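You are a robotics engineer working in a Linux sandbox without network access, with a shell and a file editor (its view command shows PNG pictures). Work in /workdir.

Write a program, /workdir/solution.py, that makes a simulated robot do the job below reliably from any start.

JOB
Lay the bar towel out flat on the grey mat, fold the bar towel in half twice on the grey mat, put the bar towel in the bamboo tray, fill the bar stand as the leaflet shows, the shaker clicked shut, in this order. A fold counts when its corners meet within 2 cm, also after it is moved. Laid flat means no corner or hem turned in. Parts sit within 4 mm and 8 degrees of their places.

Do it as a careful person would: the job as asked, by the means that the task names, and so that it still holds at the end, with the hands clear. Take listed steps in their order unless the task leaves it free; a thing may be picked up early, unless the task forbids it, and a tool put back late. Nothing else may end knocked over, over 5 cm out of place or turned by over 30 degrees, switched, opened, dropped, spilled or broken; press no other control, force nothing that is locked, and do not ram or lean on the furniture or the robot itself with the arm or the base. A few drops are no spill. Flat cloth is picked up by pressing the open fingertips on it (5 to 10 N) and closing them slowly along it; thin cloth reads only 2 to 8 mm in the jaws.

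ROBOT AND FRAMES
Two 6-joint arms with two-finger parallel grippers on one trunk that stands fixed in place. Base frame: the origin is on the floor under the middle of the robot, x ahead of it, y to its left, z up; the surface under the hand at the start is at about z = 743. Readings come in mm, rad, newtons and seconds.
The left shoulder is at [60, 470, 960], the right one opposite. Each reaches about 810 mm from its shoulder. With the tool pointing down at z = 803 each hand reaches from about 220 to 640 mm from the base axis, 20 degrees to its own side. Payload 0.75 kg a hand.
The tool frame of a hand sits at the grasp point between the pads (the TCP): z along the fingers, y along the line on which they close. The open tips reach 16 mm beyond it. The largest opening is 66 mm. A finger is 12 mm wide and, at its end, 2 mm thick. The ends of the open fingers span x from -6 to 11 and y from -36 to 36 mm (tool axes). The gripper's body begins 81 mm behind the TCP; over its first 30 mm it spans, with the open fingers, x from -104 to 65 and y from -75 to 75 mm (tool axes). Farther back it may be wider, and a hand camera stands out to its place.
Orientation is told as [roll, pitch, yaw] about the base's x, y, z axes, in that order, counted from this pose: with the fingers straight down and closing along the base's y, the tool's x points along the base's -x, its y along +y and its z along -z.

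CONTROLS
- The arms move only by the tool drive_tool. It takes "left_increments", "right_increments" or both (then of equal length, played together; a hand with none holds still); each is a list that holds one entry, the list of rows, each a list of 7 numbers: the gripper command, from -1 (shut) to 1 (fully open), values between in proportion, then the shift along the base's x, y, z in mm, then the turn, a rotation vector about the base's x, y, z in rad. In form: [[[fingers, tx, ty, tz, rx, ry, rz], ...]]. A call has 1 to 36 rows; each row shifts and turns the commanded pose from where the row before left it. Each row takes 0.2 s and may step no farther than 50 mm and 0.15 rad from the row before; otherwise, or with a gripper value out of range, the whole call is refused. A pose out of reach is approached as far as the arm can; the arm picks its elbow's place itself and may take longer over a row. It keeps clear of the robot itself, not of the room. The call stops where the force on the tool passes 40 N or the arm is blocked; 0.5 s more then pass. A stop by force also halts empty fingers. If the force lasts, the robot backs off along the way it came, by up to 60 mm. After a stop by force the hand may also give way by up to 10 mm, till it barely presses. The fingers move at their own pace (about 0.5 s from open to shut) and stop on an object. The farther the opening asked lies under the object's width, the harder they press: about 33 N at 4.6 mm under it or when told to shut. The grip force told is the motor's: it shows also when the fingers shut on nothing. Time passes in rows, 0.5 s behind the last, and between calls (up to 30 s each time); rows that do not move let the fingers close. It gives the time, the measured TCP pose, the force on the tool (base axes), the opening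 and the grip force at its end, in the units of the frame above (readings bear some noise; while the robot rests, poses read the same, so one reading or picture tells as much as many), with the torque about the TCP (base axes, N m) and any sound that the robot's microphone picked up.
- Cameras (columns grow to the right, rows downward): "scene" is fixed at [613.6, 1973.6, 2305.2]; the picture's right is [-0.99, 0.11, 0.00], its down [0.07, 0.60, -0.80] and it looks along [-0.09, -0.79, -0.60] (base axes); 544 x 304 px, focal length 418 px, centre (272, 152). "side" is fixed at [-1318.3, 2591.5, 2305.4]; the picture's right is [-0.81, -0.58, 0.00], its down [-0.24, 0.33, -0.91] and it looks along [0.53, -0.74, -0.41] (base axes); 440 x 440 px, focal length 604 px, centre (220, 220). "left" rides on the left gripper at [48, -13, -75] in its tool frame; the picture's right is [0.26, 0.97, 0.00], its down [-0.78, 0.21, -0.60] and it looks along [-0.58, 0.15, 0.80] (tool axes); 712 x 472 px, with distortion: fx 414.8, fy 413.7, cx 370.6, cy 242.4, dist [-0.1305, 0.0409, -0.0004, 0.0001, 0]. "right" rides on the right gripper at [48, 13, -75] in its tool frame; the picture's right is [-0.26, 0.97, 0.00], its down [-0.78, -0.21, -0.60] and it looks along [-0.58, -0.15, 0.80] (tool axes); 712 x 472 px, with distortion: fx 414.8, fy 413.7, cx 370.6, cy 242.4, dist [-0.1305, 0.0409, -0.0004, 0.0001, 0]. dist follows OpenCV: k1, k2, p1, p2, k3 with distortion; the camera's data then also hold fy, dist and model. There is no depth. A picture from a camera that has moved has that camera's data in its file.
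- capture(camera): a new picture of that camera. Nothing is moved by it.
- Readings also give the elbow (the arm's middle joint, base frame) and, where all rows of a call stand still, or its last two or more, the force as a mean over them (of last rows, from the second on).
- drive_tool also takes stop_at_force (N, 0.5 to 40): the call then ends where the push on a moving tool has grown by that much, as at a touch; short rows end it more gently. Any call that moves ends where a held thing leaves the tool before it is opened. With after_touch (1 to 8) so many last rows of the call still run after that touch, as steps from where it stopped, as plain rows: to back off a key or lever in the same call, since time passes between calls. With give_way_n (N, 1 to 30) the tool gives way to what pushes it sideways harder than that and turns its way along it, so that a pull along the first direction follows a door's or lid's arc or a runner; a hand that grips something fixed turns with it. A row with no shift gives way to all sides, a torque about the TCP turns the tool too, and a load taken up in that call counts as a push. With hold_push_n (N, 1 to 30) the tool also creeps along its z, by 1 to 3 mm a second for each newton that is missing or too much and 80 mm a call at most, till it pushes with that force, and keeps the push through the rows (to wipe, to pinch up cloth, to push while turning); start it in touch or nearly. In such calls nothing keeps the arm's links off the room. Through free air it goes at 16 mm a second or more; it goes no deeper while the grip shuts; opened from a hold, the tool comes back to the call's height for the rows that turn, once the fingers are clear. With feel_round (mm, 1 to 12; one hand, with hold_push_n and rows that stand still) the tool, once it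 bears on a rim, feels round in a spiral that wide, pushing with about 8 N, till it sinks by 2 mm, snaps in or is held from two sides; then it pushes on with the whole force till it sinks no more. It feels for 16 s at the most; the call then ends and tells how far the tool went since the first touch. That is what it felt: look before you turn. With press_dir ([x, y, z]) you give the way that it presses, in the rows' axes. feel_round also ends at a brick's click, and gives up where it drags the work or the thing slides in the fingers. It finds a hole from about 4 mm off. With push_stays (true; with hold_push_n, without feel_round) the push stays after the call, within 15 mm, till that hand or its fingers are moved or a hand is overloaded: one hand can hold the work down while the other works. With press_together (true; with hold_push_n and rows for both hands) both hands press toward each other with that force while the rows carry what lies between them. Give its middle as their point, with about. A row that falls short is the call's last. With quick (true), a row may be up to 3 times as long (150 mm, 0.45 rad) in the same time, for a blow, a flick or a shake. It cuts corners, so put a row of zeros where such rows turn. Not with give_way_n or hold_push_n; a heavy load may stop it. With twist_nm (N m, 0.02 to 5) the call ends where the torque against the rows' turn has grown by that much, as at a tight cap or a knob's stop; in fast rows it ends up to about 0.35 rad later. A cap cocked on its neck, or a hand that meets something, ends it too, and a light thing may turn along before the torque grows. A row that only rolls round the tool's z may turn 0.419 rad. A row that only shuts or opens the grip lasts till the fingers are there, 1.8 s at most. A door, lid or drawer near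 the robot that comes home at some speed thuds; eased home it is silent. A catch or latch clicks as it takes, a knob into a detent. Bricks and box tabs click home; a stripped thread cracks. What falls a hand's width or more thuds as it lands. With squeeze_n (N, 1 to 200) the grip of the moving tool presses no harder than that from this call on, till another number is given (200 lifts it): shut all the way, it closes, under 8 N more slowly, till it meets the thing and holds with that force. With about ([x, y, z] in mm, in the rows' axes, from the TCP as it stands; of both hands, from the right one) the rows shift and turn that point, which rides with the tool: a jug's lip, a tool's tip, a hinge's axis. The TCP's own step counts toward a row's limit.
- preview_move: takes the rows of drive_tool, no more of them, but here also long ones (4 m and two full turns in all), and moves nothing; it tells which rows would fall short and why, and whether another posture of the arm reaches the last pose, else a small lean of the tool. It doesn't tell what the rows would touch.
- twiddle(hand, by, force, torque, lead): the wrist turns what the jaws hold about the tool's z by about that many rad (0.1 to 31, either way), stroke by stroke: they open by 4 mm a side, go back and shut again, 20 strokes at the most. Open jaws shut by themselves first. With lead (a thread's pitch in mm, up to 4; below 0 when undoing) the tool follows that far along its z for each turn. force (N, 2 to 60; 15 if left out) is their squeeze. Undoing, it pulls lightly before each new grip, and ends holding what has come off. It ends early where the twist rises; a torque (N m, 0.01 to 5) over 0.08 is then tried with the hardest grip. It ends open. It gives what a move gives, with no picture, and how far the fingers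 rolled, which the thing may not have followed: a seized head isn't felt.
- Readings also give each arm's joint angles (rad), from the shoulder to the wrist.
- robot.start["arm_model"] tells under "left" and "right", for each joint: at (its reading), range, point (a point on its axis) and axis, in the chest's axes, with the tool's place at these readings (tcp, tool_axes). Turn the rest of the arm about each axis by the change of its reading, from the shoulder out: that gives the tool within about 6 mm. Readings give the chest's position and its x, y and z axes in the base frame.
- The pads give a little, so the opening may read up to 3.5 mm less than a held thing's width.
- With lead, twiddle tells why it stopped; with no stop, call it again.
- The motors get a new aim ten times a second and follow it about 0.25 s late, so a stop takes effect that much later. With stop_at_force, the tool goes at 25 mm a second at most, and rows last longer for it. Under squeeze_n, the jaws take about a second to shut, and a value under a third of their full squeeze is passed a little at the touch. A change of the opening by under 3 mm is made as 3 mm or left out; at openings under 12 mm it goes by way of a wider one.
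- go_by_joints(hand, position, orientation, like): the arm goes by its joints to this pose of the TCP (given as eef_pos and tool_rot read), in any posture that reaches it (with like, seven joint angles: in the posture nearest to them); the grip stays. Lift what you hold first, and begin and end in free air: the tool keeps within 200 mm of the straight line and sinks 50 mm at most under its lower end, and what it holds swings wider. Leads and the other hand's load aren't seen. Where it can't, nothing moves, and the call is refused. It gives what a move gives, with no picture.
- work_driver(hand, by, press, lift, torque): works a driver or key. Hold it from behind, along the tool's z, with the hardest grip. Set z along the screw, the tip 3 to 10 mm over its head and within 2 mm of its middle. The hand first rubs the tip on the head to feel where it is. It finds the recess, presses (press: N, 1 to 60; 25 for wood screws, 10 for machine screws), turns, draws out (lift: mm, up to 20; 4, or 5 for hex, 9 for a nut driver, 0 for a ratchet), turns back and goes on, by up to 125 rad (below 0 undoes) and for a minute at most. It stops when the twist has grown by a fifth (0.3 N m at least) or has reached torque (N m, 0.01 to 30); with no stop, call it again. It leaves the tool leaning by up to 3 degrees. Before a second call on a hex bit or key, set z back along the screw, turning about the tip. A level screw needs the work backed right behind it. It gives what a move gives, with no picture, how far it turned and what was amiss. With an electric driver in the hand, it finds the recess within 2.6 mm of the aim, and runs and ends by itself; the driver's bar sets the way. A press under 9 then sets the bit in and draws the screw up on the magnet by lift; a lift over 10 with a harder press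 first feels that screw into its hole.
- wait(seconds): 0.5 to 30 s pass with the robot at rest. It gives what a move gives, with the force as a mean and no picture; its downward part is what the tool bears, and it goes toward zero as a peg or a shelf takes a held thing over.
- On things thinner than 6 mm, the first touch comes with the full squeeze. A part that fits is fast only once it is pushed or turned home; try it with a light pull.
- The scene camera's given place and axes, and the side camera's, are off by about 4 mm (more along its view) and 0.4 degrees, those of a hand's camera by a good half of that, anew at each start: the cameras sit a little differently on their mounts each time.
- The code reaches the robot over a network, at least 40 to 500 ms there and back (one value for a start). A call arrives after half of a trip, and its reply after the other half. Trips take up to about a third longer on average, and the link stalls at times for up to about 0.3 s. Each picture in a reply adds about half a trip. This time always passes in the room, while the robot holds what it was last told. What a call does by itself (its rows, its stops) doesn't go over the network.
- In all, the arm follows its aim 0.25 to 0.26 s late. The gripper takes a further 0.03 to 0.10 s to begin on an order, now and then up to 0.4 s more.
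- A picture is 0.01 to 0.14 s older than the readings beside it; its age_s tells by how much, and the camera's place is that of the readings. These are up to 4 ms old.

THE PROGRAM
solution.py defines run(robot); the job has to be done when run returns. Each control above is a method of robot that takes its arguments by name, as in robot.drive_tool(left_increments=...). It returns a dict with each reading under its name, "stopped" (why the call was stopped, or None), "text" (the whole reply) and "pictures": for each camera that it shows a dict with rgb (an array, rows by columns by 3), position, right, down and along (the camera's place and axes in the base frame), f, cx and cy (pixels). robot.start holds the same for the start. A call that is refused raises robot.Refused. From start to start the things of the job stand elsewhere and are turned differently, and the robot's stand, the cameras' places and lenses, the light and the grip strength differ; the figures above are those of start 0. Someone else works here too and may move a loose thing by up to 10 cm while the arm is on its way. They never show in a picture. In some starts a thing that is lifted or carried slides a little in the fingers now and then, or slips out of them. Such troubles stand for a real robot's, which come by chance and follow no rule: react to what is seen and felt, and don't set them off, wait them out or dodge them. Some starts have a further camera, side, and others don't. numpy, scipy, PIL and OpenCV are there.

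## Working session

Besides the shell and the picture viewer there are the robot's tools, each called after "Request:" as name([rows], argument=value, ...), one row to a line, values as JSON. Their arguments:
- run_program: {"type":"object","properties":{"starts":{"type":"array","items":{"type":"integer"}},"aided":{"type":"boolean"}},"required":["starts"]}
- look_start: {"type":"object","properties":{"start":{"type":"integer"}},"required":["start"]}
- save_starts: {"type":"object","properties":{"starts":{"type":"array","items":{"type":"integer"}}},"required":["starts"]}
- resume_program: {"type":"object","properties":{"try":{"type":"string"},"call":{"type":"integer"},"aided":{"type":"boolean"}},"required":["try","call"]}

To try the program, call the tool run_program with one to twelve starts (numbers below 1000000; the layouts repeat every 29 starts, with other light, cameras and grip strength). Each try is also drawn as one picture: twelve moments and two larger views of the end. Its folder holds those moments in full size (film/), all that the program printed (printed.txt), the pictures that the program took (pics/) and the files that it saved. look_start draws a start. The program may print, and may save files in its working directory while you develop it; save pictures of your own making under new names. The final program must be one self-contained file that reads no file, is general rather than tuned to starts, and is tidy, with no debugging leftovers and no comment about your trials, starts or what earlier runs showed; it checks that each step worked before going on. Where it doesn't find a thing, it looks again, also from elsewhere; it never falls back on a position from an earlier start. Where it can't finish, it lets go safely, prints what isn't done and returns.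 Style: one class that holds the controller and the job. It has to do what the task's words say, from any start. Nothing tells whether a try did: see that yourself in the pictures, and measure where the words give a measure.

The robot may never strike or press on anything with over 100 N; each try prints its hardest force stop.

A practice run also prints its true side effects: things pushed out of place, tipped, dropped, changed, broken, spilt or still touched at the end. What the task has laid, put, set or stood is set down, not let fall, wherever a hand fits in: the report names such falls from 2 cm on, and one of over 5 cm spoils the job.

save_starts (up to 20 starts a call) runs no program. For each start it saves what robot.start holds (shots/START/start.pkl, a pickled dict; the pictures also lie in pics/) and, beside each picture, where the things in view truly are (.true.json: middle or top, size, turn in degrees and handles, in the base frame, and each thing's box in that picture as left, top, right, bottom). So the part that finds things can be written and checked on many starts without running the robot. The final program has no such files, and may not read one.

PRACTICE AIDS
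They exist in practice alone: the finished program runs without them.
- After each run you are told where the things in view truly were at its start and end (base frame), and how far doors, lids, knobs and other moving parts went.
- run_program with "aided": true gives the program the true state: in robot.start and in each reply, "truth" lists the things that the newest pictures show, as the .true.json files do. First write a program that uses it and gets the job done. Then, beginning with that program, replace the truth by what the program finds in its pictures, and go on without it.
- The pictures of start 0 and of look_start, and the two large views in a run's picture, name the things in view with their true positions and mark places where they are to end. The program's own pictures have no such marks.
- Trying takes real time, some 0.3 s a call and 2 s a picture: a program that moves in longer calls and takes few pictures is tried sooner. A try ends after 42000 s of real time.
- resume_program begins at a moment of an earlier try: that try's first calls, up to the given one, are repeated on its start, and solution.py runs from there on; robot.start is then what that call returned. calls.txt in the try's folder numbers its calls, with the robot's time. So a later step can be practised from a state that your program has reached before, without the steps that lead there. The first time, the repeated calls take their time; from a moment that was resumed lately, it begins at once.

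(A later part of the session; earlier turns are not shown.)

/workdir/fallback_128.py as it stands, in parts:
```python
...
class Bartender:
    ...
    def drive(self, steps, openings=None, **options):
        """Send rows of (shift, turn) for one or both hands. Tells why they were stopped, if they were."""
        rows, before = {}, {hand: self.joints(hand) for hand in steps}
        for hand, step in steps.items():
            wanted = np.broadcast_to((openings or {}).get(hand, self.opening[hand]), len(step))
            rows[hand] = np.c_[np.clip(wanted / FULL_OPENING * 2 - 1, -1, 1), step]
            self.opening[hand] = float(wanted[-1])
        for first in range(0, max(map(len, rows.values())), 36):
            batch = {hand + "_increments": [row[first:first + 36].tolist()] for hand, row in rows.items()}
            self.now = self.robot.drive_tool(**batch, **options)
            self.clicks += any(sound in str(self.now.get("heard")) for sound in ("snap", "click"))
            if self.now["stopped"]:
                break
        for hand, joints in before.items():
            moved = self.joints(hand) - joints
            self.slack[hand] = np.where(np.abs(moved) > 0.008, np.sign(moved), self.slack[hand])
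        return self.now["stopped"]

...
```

```bash
cd /workdir; ls runs/128_start307/pics | grep png | sort -n | sed -n 76,104p | tr '\n' ' '; echo; awk '$1>=335 && $1<=385' runs/128_start307/calls.txt | sed 's/drive_tool/d/;s/capture/CAP/;s/ s / /' | tr '\n' ';'
```

```text
341_left.png 344_left.png 358_right.png 359_left.png 377_left.png 379_left.png 381_left.png 383_left.png 386_left.png 388_left.png 390_left.png 407_left.png 409_left.png 411_left.png 413_left.png 415_left.png 417_left.png 420_left.png 422_left.png 427_left.png 429_left.png 431_left.png 433_left.png 436_left.png 438_left.png 440_left.png 442_left.png 447_left.png 449_left.png 
335 596.7 d;336 596.8 CAP;337 600.5 d;338 600.6 CAP;339 606.3 d;340 606.4 CAP;341 610.1 d;342 610.2 CAP;343 618.7 d;344 618.9 CAP;345 621.5 d;346 621.6 CAP;347 622.8 d;348 624.3 d;349 625.1 d;350 625.9 d;351 626.8 d;352 627.6 d;353 628.5 d;354 629.6 d;355 631.2 d;356 633.5 d;357 635.2 d;358 636.6 d;359 637.6 d;360 638.4 d;361 644.1 d;362 644.2 CAP;363 647.9 d;364 648.1 CAP;365 650.0 d;366 650.1 CAP;367 653.0 d;368 653.2 CAP;369 665.2 d;370 665.3 CAP;371 667.7 d;372 667.9 CAP;373 673.2 d;374 673.3 CAP;375 676.4 d;376 676.5 CAP;377 690.6 d;378 691.5 d;379 692.3 d;380 695.2 d;381 695.3 CAP;382 699.0 d;383 699.1 CAP;384 701.1 d;385 701.2 CAP;
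```

View /workdir/runs/128_start307/film.png

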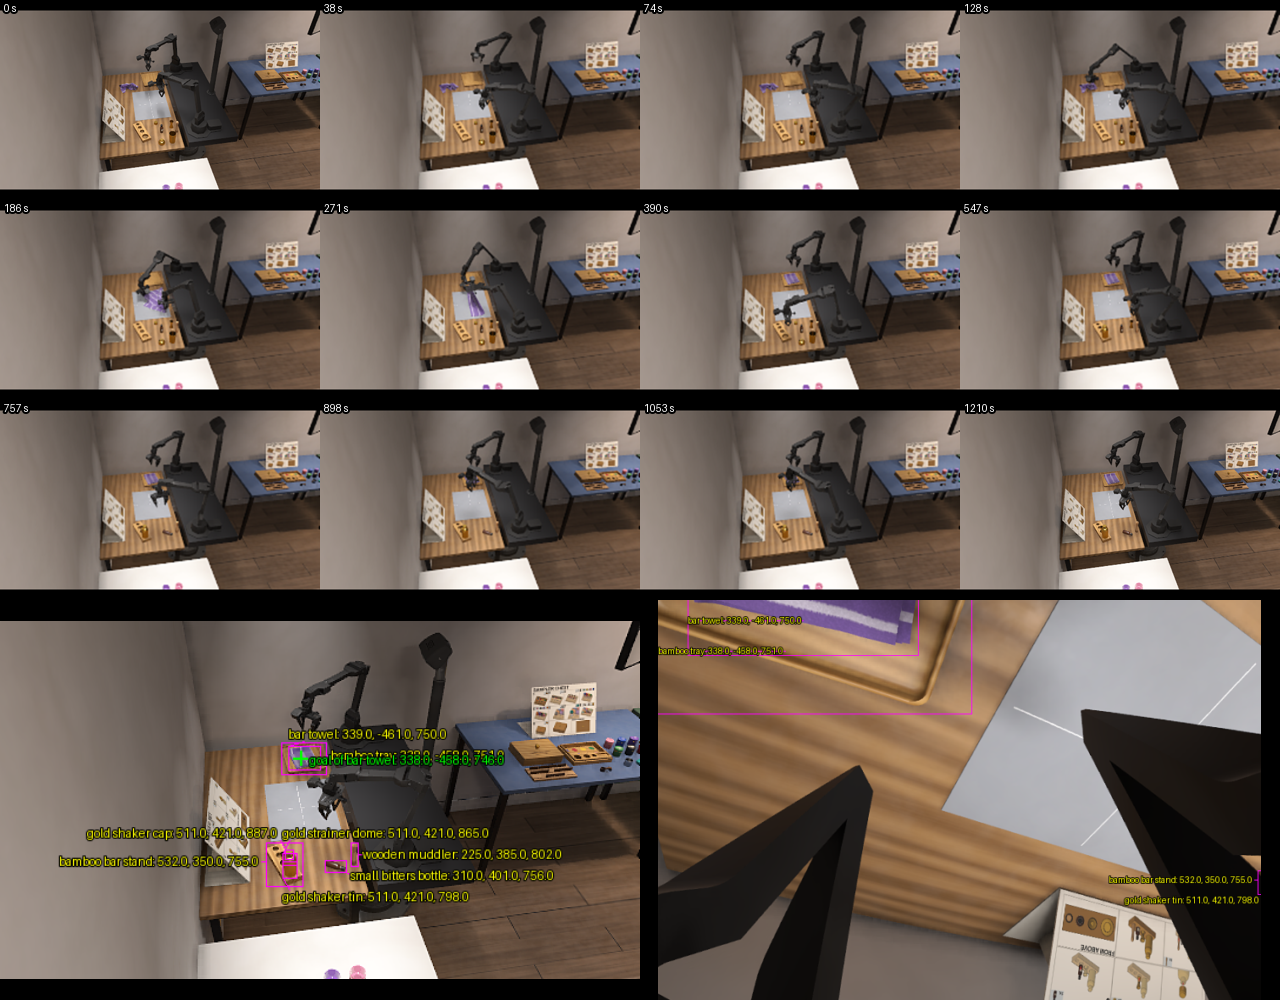

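```bash
cd /workdir; cmp solution.py fallback_128.py && echo same; wc -l solution.py src/*; ls
```

```text
same
  2030 solution.py
    92 src/00_head.py
   262 src/05_funcs.py
   246 src/10_arm.py
   180 src/20_calib.py
   226 src/30_cloth_vision.py
   494 src/40_towel.py
   220 src/50_bar_vision.py
   327 src/60_bar.py
    28 src/90_main.py
  4105 total
data
dev
fallback_070.py
fallback_090.py
fallback_092.py
fallback_121.py
fallback_122.py
fallback_124.py
fallback_125.py
fallback_127.py
fallback_128.py
pics
runs
shots
solution.py
src
src_046
src_060
src_067
src_068
start0
tools
view
```

```bash
cd /workdir; cat src/00_head.py src/60_bar.py src/90_main.py
```

```text
"""Fold the bar towel into its tray, then fill the bar stand as the leaflet shows.

The arms are first calibrated on the grey mat with the hand cameras, which then find all the things of the job.
The towel is opened corner by corner, laid out, folded lengthwise and across, and drawn into the tray.
The left hand sets the bar parts into the stand, while the right one watches from the side.

Lengths are in mm and angles in rad. A pose is a pair (position, rotation matrix) in the base frame.
A view is a picture with its camera's data; a chart is a picture redrawn on a level plane, as seen from above.
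"""
from contextlib import suppress

import cv2
import numpy as np
from scipy import ndimage
from scipy.optimize import least_squares
from scipy.spatial.transform import Rotation

HANDS = ("left", "right")
SIDE = {"left": 1, "right": -1}
OTHER = {"left": "right", "right": "left"}
UP = np.array([0.0, 0.0, 1.0])
FINGERS_DOWN = np.diag([-1.0, 1.0, -1.0])

JOINTS = [0, 1, 3, 4, 5, 6]
# How far each joint trails its command: by friction, and for each N m of load by more friction and by yielding.
JOINT_PLAY = np.array([2.7, 7.0, 2.0, 2.6, 4.2, 2.4]) * 1e-3
LOAD_PLAY = 1.8e-3
JOINT_GIVE = np.array([8.0, 4.5, 5.5, 12.0, 12.0, 0.0]) * 1e-3
# Expected size of an arm's errors: joint zeros, bending per N m of its own weight, shift of its foot.
ARM_ERROR = np.r_[np.radians([1, 1, 1, 3, 3, 3]), np.radians([0.01, 0.1, 0.2, 0.3, 0.6, 0.3]), 6, 3, 2]
# The front and the top of the beam that bears the arms.
BEAM_X, BEAM_Z = 175.0, 836.0

FULL_OPENING = 66.0
TIP = np.array([3.5, 0.0, 15.7])
PAD = np.array([3.0, 0.0, 8.0])
# Straight edges of a finger in the tool frame; y counts outward from the pad.
FINGER_EDGES = np.array([[[7.0, 0.0, 15.65], [0.0, 0.0, 15.69]],
                         [[-2.91, 0.32, 12.0], [-12.57, 2.97, -15.0]],
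                         [[8.78, 3.97, 12.0], [13.31, 13.18, -10.0]]])

TABLE_Z = 740.0
MAT_Z = 743.0
MAT_HALF = np.array([170.0, 220.0])
CLOTH_Z = MAT_Z + 1
TRAY_Z = 746.0
TRAY_RIM_Z = 762.0
TRAY_HALF = np.array([101.5, 126.5])
CHART_ORIGIN = np.array([160.0, -720.0, 0.0])
CHART_SIZE = (720, 1400)

TOWEL_HALF = np.array([137.0, 187.0])
# How far the outermost stripes lie from the two long hems.
STRIPE_MARGINS = (15.3, 23.3)
STRIPE_PITCH = 58.85
SPREAD_TRIES = 24
TOWEL_TRIES = 4
PINCH_FORCE = 5.5
# The score of a corner that lies flat, and the least opening that fingers with cloth between them read.
FLAT_CORNER = 0.55
CLOTH_GAP = 0.25
# The width of cloth that a pinch gathers.
PLEAT = 52.0
# The strip is the towel folded once; the back is the closed side of a fold.
STRIP_LEAN = 0.25
STRIP_MIDDLE = 68.0
HEM_GRIP = {"bite": 26.0, "thickness": 2.0}
BACK_GRIP = {"bite": 22.0, "thickness": 14.0, "nudge": 12.0}
BACK_ROLL = -0.3
EDGE_ROLL = 0.35

# Outlines of the round bar parts: pairs of height and radius, from the foot up.
PROFILES = {name: np.array(profile, float) for name, profile in {
    "tin": [(0, 24.5), (75, 27.6), (100, 27.7)],
    "dome": [(0, 26.5), (7.9, 26.5), (8, 28.8), (18, 28.8), (26, 26), (32, 20), (36, 12.6), (48.5, 12)],
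    "cap": [(0, 16.8), (20, 16.8), (23, 14.8)],
    "jigger": [(0, 17.5), (35, 9), (39, 9), (74, 17.2)],
    "bottle": [(0, 14), (3, 15.4), (55, 15.5), (67, 7.5), (72.9, 7.5), (73, 9.3), (90, 9.3)],
    "muddler": [(0, 12.5), (30, 13), (72, 8), (84, 8), (107, 11), (114, 11), (123, 8.6), (125, 5)]}.items()}
# The stand's holes: distance along it from its middle, and radius.
HOLES = {"tin": (-74.7, 27.1), "jigger": (-8.2, 19.6), "bottle": (43.9, 17.2), "muddler": (89.3, 14.6)}
STAND_HALF = np.array([110.0, 40.0])
STAND_Z = 770.0
OVER_BAR_Z = 940.0
BAR_TRIES = 12
GOOD_FIT = 0.5
TOUCH_FORCE = 6.0
LABEL_DEGREES = 125
# For each part, in the leaflet's order: the height at which it is gripped, and how deep it sinks into its seat.
GRIPS = {"tin": (94, 22), "dome": (46.5, 8), "cap": (16, 13.5),
         "jigger": (69, 22), "bottle": (81, 22), "muddler": (111, 22)}
SITS_ON = {"dome": "tin", "cap": "dome"}

    # ------------------------------------------------------------------ filling the stand

    def room(self, points, skip=()):
        """How far points stay from the robot's beam, the tray's rim and the bar things, also while they rise.

        The low rim needs only half as much room as the rest.
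        """
        gaps = [np.maximum(points[:, 0] - BEAM_X, points[:, 2] - BEAM_Z).min()]
        if self.tray is not None:
            beside = np.abs((np.abs((points - self.tray[0]) @ self.tray[1])[:, :2] - TRAY_HALF - 3).max(1)) - 3
            gaps.append(2 * np.maximum(beside, points[:, 2] - TRAY_RIM_Z).min())
        if self.stand is not None:
            local = (points - self.stand[:3]) @ turn(self.stand[3] * UP)
            gaps.append(np.c_[np.abs(local[:, :2]) - STAND_HALF, local[:, 2]].max(1).min())
        for name, foot in self.parts.items():
            if name not in skip:
                local = points - foot
                gaps.append((np.c_[local[:, 2], norm(local[:, :2])][:, None] - PROFILES[name]).max(2).min())
        return min(gaps)

    def seat(self, name):
        """Where a part's foot belongs."""
        if name in SITS_ON:
            top = self.parts[SITS_ON[name]] + PROFILES[SITS_ON[name]][-1, 0] * UP
        else:
            top = self.stand[:3] + HOLES[name][0] * compass(self.stand[3])
        return top - GRIPS[name][1] * UP

    def free_place(self, name):
        """The place among the bar things that leaves most room around a part."""
        places = [np.array([x, self.mat[1] + y, TABLE_Z]) for x in range(300, 521, 20) for y in range(270, 531, 20)]
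        return max(places, key=lambda place: self.room(place[None], [name]))

    def grip_room(self, name, place, heading, lean):
        """How far the open hand stays from the things around a part that stands at a place."""
        hand = placed(grip_pose(name, place, heading, lean), hand_shape(min(grip_width(name) + 16, FULL_OPENING)))
        return self.room(hand, [name] + [under for under, foot in self.parts.items() if norm((foot - place)[:2]) < 10])

    def route(self, name, goal, lean, first, last):
        """Poses that carry a part, clear of the others, from over its place to over a goal."""
        foot = self.parts[name]
        asides = wrap(last - self.outward("left", goal)), wrap(first - self.outward("left", foot))
        position, rotation = grip_pose(name, 0, 0, lean)
        shape = np.r_[hand_shape(grip_width(name)), (ring(-10, PROFILES[name][:, 1].max())[0] - position) @ rotation]
        level, stations = goal[2] + GRIPS[name][1] + 25, []
        for place, aside in zip(np.linspace(goal, foot, 20), np.linspace(*asides, 20)):
            stations.append([place, self.outward("left", place) + aside])
            while self.room(placed(self.aloft("left", *grip_pose(name, at_height(place, level), stations[-1][1], lean)),
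                                   shape), [name]) < 14:
                level += 10
            for station in stations[-2:]:
                station[0] = at_height(station[0], level)
        return [self.aloft("left", *grip_pose(name, place, heading, lean)) for place, heading in stations[::-1]]

    def plan_move(self, name, goal, twist=None):
        """The lean and the two headings of a grip that best clears the other parts; it may have to turn the part."""
        def merit(place, heading, lean):
            pose = grip_pose(name, place, heading, lean)
            postures = [self.reach("left", raised(pose, rise)) for rise in (-10, 30, 70)]
            if any(joints is None or abs(joints[5]) > 2.8 for joints in postures):
                return -np.inf
            # A leaning hand cannot pass through a straight wrist without a flip of the forearm.
            if np.ptp(postures, axis=0).max() > 1 or lean > 0 and postures[0][4] < 0.15:
                return -np.inf
            room = self.grip_room(name, place, heading, lean)
            stretch = norm(placed(pose, -200 * UP) - self.shoulder("left"))
            return (min(room, 14) + min(room, 30) / 8 - max(stretch - 560, 0) / 10
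                    - wrap(heading - self.outward("left", place)) ** 2 / 2)

        plans = []
        headings = np.radians(np.arange(0, 360, 6))
        for lean in np.arange(0.0, 0.75, 0.1):
            taking = np.array([merit(self.parts[name], heading - (twist or 0), lean) for heading in headings])
            for i, heading in enumerate(headings):
                first = taking.argmax() if twist is None else i
                total = taking[first] + merit(goal, heading, lean) - 8 * lean
                plans.append((total, lean, headings[first] - (twist or 0), heading))
        total, *plan = max(plans)
        self.say('plan', name, total, np.degrees(plan))  #DBG
        if total == -np.inf:
            raise Trouble(f"the {name} cannot be brought to its place")
        return plan

    def look_over(self, place, heading, lean):
        """A picture from the empty left hand, over a place and higher than all the parts."""
        self.opening["left"] = FULL_OPENING
        self.swing({"left": self.aloft("left", at_height(place, OVER_BAR_Z), attitude(heading, lean))})
        return self.look("left")

    def look_down_at(self, target, heading, lean):
        return self.look_over(target - (30 + (OVER_BAR_Z - target[2]) * np.tan(lean)) * compass(heading), heading, lean)

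    def check_part(self, name, view):
        """Make sure that a view shows a part near its known place, and note its exact place."""
        foot, quality = self.fit_part([view], name, self.parts[name])
        self.say('check', name, foot - self.parts[name], quality, self.off(name, foot), self.tr(name).get('tilt'))  #DBG
        if quality < GOOD_FIT:
            raise Trouble(f"the {name} is not where it should be")
        self.parts[name] = foot

    def check_stand(self, name, heading, lean):
        """Find the stand's exact place, with the hand held as it will work at a part's seat. Tells the view."""
        for aside, lean in ((0, lean), (1.2, 0.1), (-1.2, 0.1)):
            view = self.look_down_at(at_height(self.seat(name), STAND_Z), heading + aside, lean)
            stand, quality = self.fit_stand([view], self.stand)
            self.say('stand', (stand - self.stand) * [1, 1, 1, 100], stand[2], quality)  #DBG
            if quality > GOOD_FIT:
                break
        else:
            raise Trouble("the stand is not where it was")
        for seated in self.seated:
            self.parts[seated] = self.parts[seated] + (stand - self.stand)[:3]
        self.stand = stand
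        return view

    def label_turn(self):
        """Look at the bottle from all round. Tells how far to turn it for its label to face the stand's front."""
        headings = self.outward("left", self.parts["bottle"]) + np.array([-2.3, -0.9, 0.9, 2.3])
        views = [self.look_over(self.parts["bottle"] - 150 * compass(heading), heading, 0.25) for heading in headings]
        self.say('label', np.degrees(wrap(self.see_label(views) - self.mat_yaw - np.radians(self.tr('bottle')['yaw'] - 90))))  #DBG
        return wrap(self.stand[3] - np.pi / 2 - self.see_label(views))

    def levers(self, point):
        """How a point of the left tool moves with each joint."""
        position, rotation, points, axes = self.chain("left", self.joints("left"))
        return np.cross(axes, position + rotation @ point - points)

    def lower(self, point, target, gate, least):
        """Lower a point of the left tool toward a target till something bears it, or it is at the least height.

        Waist and wrist, which have little play, keep it over the target, with most care at the height of the gate.
        Tells the height that is left.
        """
        for _ in range(40):
            miss = target - placed(self.pose("left"), point)
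            self.say('   lower', -miss, 0, self.force('left'))  #DBG
            if self.force("left")[2] > TOUCH_FORCE or -miss[2] < least + 1:
                break
            drop = np.clip((-miss[2] - gate) / 3, 3.5, 10)
            if 0 < -miss[2] - gate < 7 and norm(miss[:2]) > 0.9:
                drop = 1.5
            joints = self.reach("left", raised(self.pose("left"), -drop), self.joints("left"))
            if joints is None:
                raise Trouble("the left hand is at the end of its reach")
            joints += np.linalg.pinv(self.levers(point)[:, :2].T * [1, 0, 0, 0, 1, 0]) @ (0.7 * miss[:2])
            if self.follow({"left": [joints]}):
                raise Trouble("the left hand was stopped on its way down")
        return -miss[2]

    def holds_part(self):
        return self.gap("left") > self.opening["left"] + 2

    def take_part(self, name, heading, lean):
        """Grip a part after a last look at it, and note its pose in the tool frame."""
        self.check_part(name, self.look_down_at(self.parts[name] + GRIPS[name][0] / 2 * UP, heading, lean))
        foot, height = self.parts[name], GRIPS[name][0]
        position, rotation = grip_pose(name, foot, heading, lean)
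        self.opening["left"] = grip_width(name) + 16
        self.glide({"left": [self.aloft("left", at_height(position, OVER_BAR_Z), rotation)]}, 20)
        for rise in (0, 3):
            self.glide({"left": [(position + 35 * UP, rotation)]}, 20)
            if self.lower(PAD, foot + (height + rise) * UP, 0, 0) > 6:
                raise Trouble(f"the fingers did not get down to the {name}")
            self.set_fingers(["left"], grip_width(name) - 10, 5)
            self.say('grip', self.gap('left'), grip_width(name))  #DBG
            if self.gap("left") < grip_width(name) + 5:
                break
            self.set_fingers(["left"], grip_width(name) + 16, 2)
        if abs(self.gap("left") - grip_width(name)) > 5:
            raise Trouble(f"the fingers missed the {name}")
        position, rotation = self.pose("left")
        foot = (foot - position) @ rotation
        self.held = foot - [0, (foot + height * rotation[2])[1], 0], rotation.T

    def carry_part(self, name, poses):
        """Lift a part gently, and lead it through poses."""
        for path, step in ((poses[:1], 10), (poses[1:], 25)):
            if self.glide({"left": path}, step) or not self.holds_part():
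                raise Trouble(f"the {name} slipped or was stopped on its way")

    def press(self, point, force):
        """Press straight down with a point of the left tool, and let up again."""
        joints, bend = self.joints("left"), -force * self.levers(point)[:, 2] / 1000 * JOINT_GIVE
        slack = np.clip(self.slack["left"] + bend / JOINT_PLAY, -1, 1) - self.slack["left"]
        self.drive({"left": increments([self.aim_of("left", joints + part * bend, self.slack["left"] + part * slack)
                                        for part in (0, 0.25, 0.5, 0.75, 1, 1, 1, 1, 0.5, 0)])})
        self.say('press', force, placed(self.pose('left'), point) - placed(self.true_pose('left', joints), point), self.now['left_contact_force'], self.clicks, self.now['stopped'])  #DBG

    def click_home(self, point):
        """Press ever harder with a point of the left tool till a click is heard. Tells whether it was."""
        for force in (10, 17, 23, 28, 33):
            if not self.clicks:
                self.press(point, force)
        return self.clicks > 0

    def close_cap(self, heading, lean):
        """Press the cap home with the shut fingertips, as it would slide in a grip."""
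        top, rotation, tip = self.parts["cap"] + PROFILES["cap"][-1, 0] * UP, attitude(heading, lean), lowest_tip(lean)
        self.set_fingers(["left"], 0, 3)
        self.glide({"left": [(top + 20 * UP - rotation @ tip, rotation)]}, 10)
        done = abs(self.lower(tip, top, 0, -10)) < 7 and self.click_home(tip)
        self.clear_hand()
        if not done:
            raise Trouble("the cap does not click shut")

    def hover(self, name, place, rotation):
        """Hold a part over a place and see from two sides how it sits in the fingers. Tells the views."""
        self.glide({"left": [(place + 32 * UP - rotation @ self.held[0], rotation)]}, 15)
        views = [self.side_view(place), self.look("left")]
        self.fit_held(name, views)
        return views

    def set_down(self, name, place, depth, rotation):
        """Lower a held part, upright, to a place at some depth under a rim. Tells the height that is left."""
        tilt = np.cross(rotation @ self.held[1][:, 2], UP)
        plain, upright = ((place - way @ self.held[0], way) for way in (rotation, turn(tilt) @ rotation))
        tilted = name != "cap" or norm(tilt) > 0.1
        pose = upright if tilted and self.in_reach("left", upright, (-5, depth + 20)) else plain
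        self.glide({"left": [raised(pose, depth + 20)]}, 15)
        return self.lower(self.held[0], place, depth, -12)

    def insert(self, name, rotation):
        """Set a held part into its seat; where it meets the rim, lift it and try a little aside, along a spiral."""
        depth, self.clicks = GRIPS[name][1], 0
        for attempt in range(9):
            views = self.hover(name, self.seat(name) + depth * UP, rotation)
            if name == "cap":
                foot, quality = self.fit_part(views, "dome", self.parts["dome"], 3)
                self.say('refit', foot - self.parts["dome"], quality, self.off("dome", foot))  #DBG
                if quality > GOOD_FIT:
                    self.parts["dome"] = foot
            aside = np.sqrt(attempt) * compass(self.stand[3] + 2.4 * (attempt - 1))
            height = self.set_down(name, self.seat(name) + aside, depth, rotation)
            self.say('height', 0, height, self.clicks)  #DBG
            if not self.holds_part():
                break
            if height < 6 and (name != "dome" or self.click_home(self.held[0])):
                return
        raise Trouble(f"the {name} did not go into its place")

    def stand_part(self, name, place, rotation):
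        """Stand a held part on the table."""
        self.hover(name, place, rotation)
        self.set_down(name, place, 0, rotation)

    def bring_part(self, name, lean, first, last, place=None):
        """Bring a part to its seat, or to a place on the table. If that fails, it is put back where it stood."""
        self.take_part(name, first, lean)
        self.mark('held' + name)  #DBG
        route = self.route(name, self.seat(name) if place is None else place, lean, first, last)
        try:
            self.carry_part(name, route)
            if place is None:
                self.insert(name, attitude(last, lean))
            else:
                self.stand_part(name, place, attitude(last, lean))
        except Trouble:
            if self.holds_part():
                nearest = np.argmin([norm((pose[0] - self.pose("left")[0])[:2]) for pose in route])
                if nearest:
                    self.carry_part(name, route[nearest::-1])
                self.stand_part(name, self.parts[name], attitude(first, lean))
            raise
        self.release_part()
        self.parts[name] = self.seat(name) if place is None else place

    def prepare_move(self, name):
        """Plan a part's way to its seat. If that grip would graze a neighbour, first bring the part to a free place."""
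        def plan():
            return self.plan_move(name, self.seat(name), self.label_turn() if name == "bottle" else None)

        def room(lean, first, _):
            return self.grip_room(name, self.parts[name], first, lean)

        direct = plan()
        if room(*direct) < 8:
            place = self.free_place(name)
            detour = self.plan_move(name, place)
            self.say('detour', room(*direct), room(*detour), place)  #DBG
            if room(*detour) > room(*direct) + 3:
                self.bring_part(name, *detour, place)
                return plan()
        return direct

    def move_part(self, name):
        """Bring a part to its seat, and see that it is there."""
        lean, first, last = self.prepare_move(name)
        view = self.check_stand(name, last, lean)
        if name in SITS_ON:
            self.check_part(SITS_ON[name], view)
        self.bring_part(name, lean, first, last)
        if name in HOLES:
            self.check_part(name, self.check_stand(name, last, lean))
            if norm((self.parts[name] - self.seat(name))[:2]) > 10:
                raise Trouble(f"the {name} does not sit in its hole")
        elif not self.clicks:
            self.close_cap(last, lean)
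        self.seated.append(name)

    def clear_hand(self):
        """Raise the left hand over all the parts."""
        position, rotation = self.pose("left")
        if position[2] < OVER_BAR_Z - 10:
            self.glide({"left": [self.aloft("left", at_height(position, OVER_BAR_Z), rotation)]}, 15)

    def release_part(self):
        """Open the left hand just enough to leave what it holds, and withdraw both hands."""
        self.set_fingers(["left"], min(self.gap("left") + 16 + 10 * (not self.holds_part()), FULL_OPENING), 4)
        self.clear_hand()
        self.swing({"right": self.resting_pose("right")})

    def fill_stand(self):
        """Seat the parts in the leaflet's order. After any trouble, look anew for all that are still loose."""
        for _ in range(BAR_TRIES):
            missing = self.survey_bar()
            try:
                for name in list(GRIPS)[len(self.seated):]:
                    if name in missing or "stand" in missing:
                        raise Trouble(f"the {' and the '.join(missing)} cannot be found")
                    self.move_part(name)
                return
            except Trouble as trouble:
                self.say('Trouble:', trouble, self.now['stopped'], self.pose('left')[0])  #DBG
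                reason = trouble
                self.release_part()
        raise reason

    # ------------------------------------------------------------------ the job

    def clear_hands(self):
        """Open both hands and bring them to rest, well above everything."""
        self.set_fingers(HANDS, FULL_OPENING, 3)
        with suppress(Trouble):
            self.clear_hand()
            self.swing({hand: self.resting_pose(hand) for hand in HANDS})

    def work(self):
        """Do the steps in their order. If one cannot be finished, stop there and tell what is left."""
        undone = {"the towel is not folded and in the tray": self.put_towel_away,
                  "the bar stand is not filled": self.fill_stand}
        try:
            self.calibrate()
            self.survey_bar()
            self.find_tray()
            for message, step in list(undone.items()):
                step()
                del undone[message]
        except (Trouble, self.robot.Refused) as trouble:
            print(f"Not done: {', and '.join(undone)}, because {trouble}.")
        self.clear_hands()


def run(robot):
    Bartender(robot).work()
```

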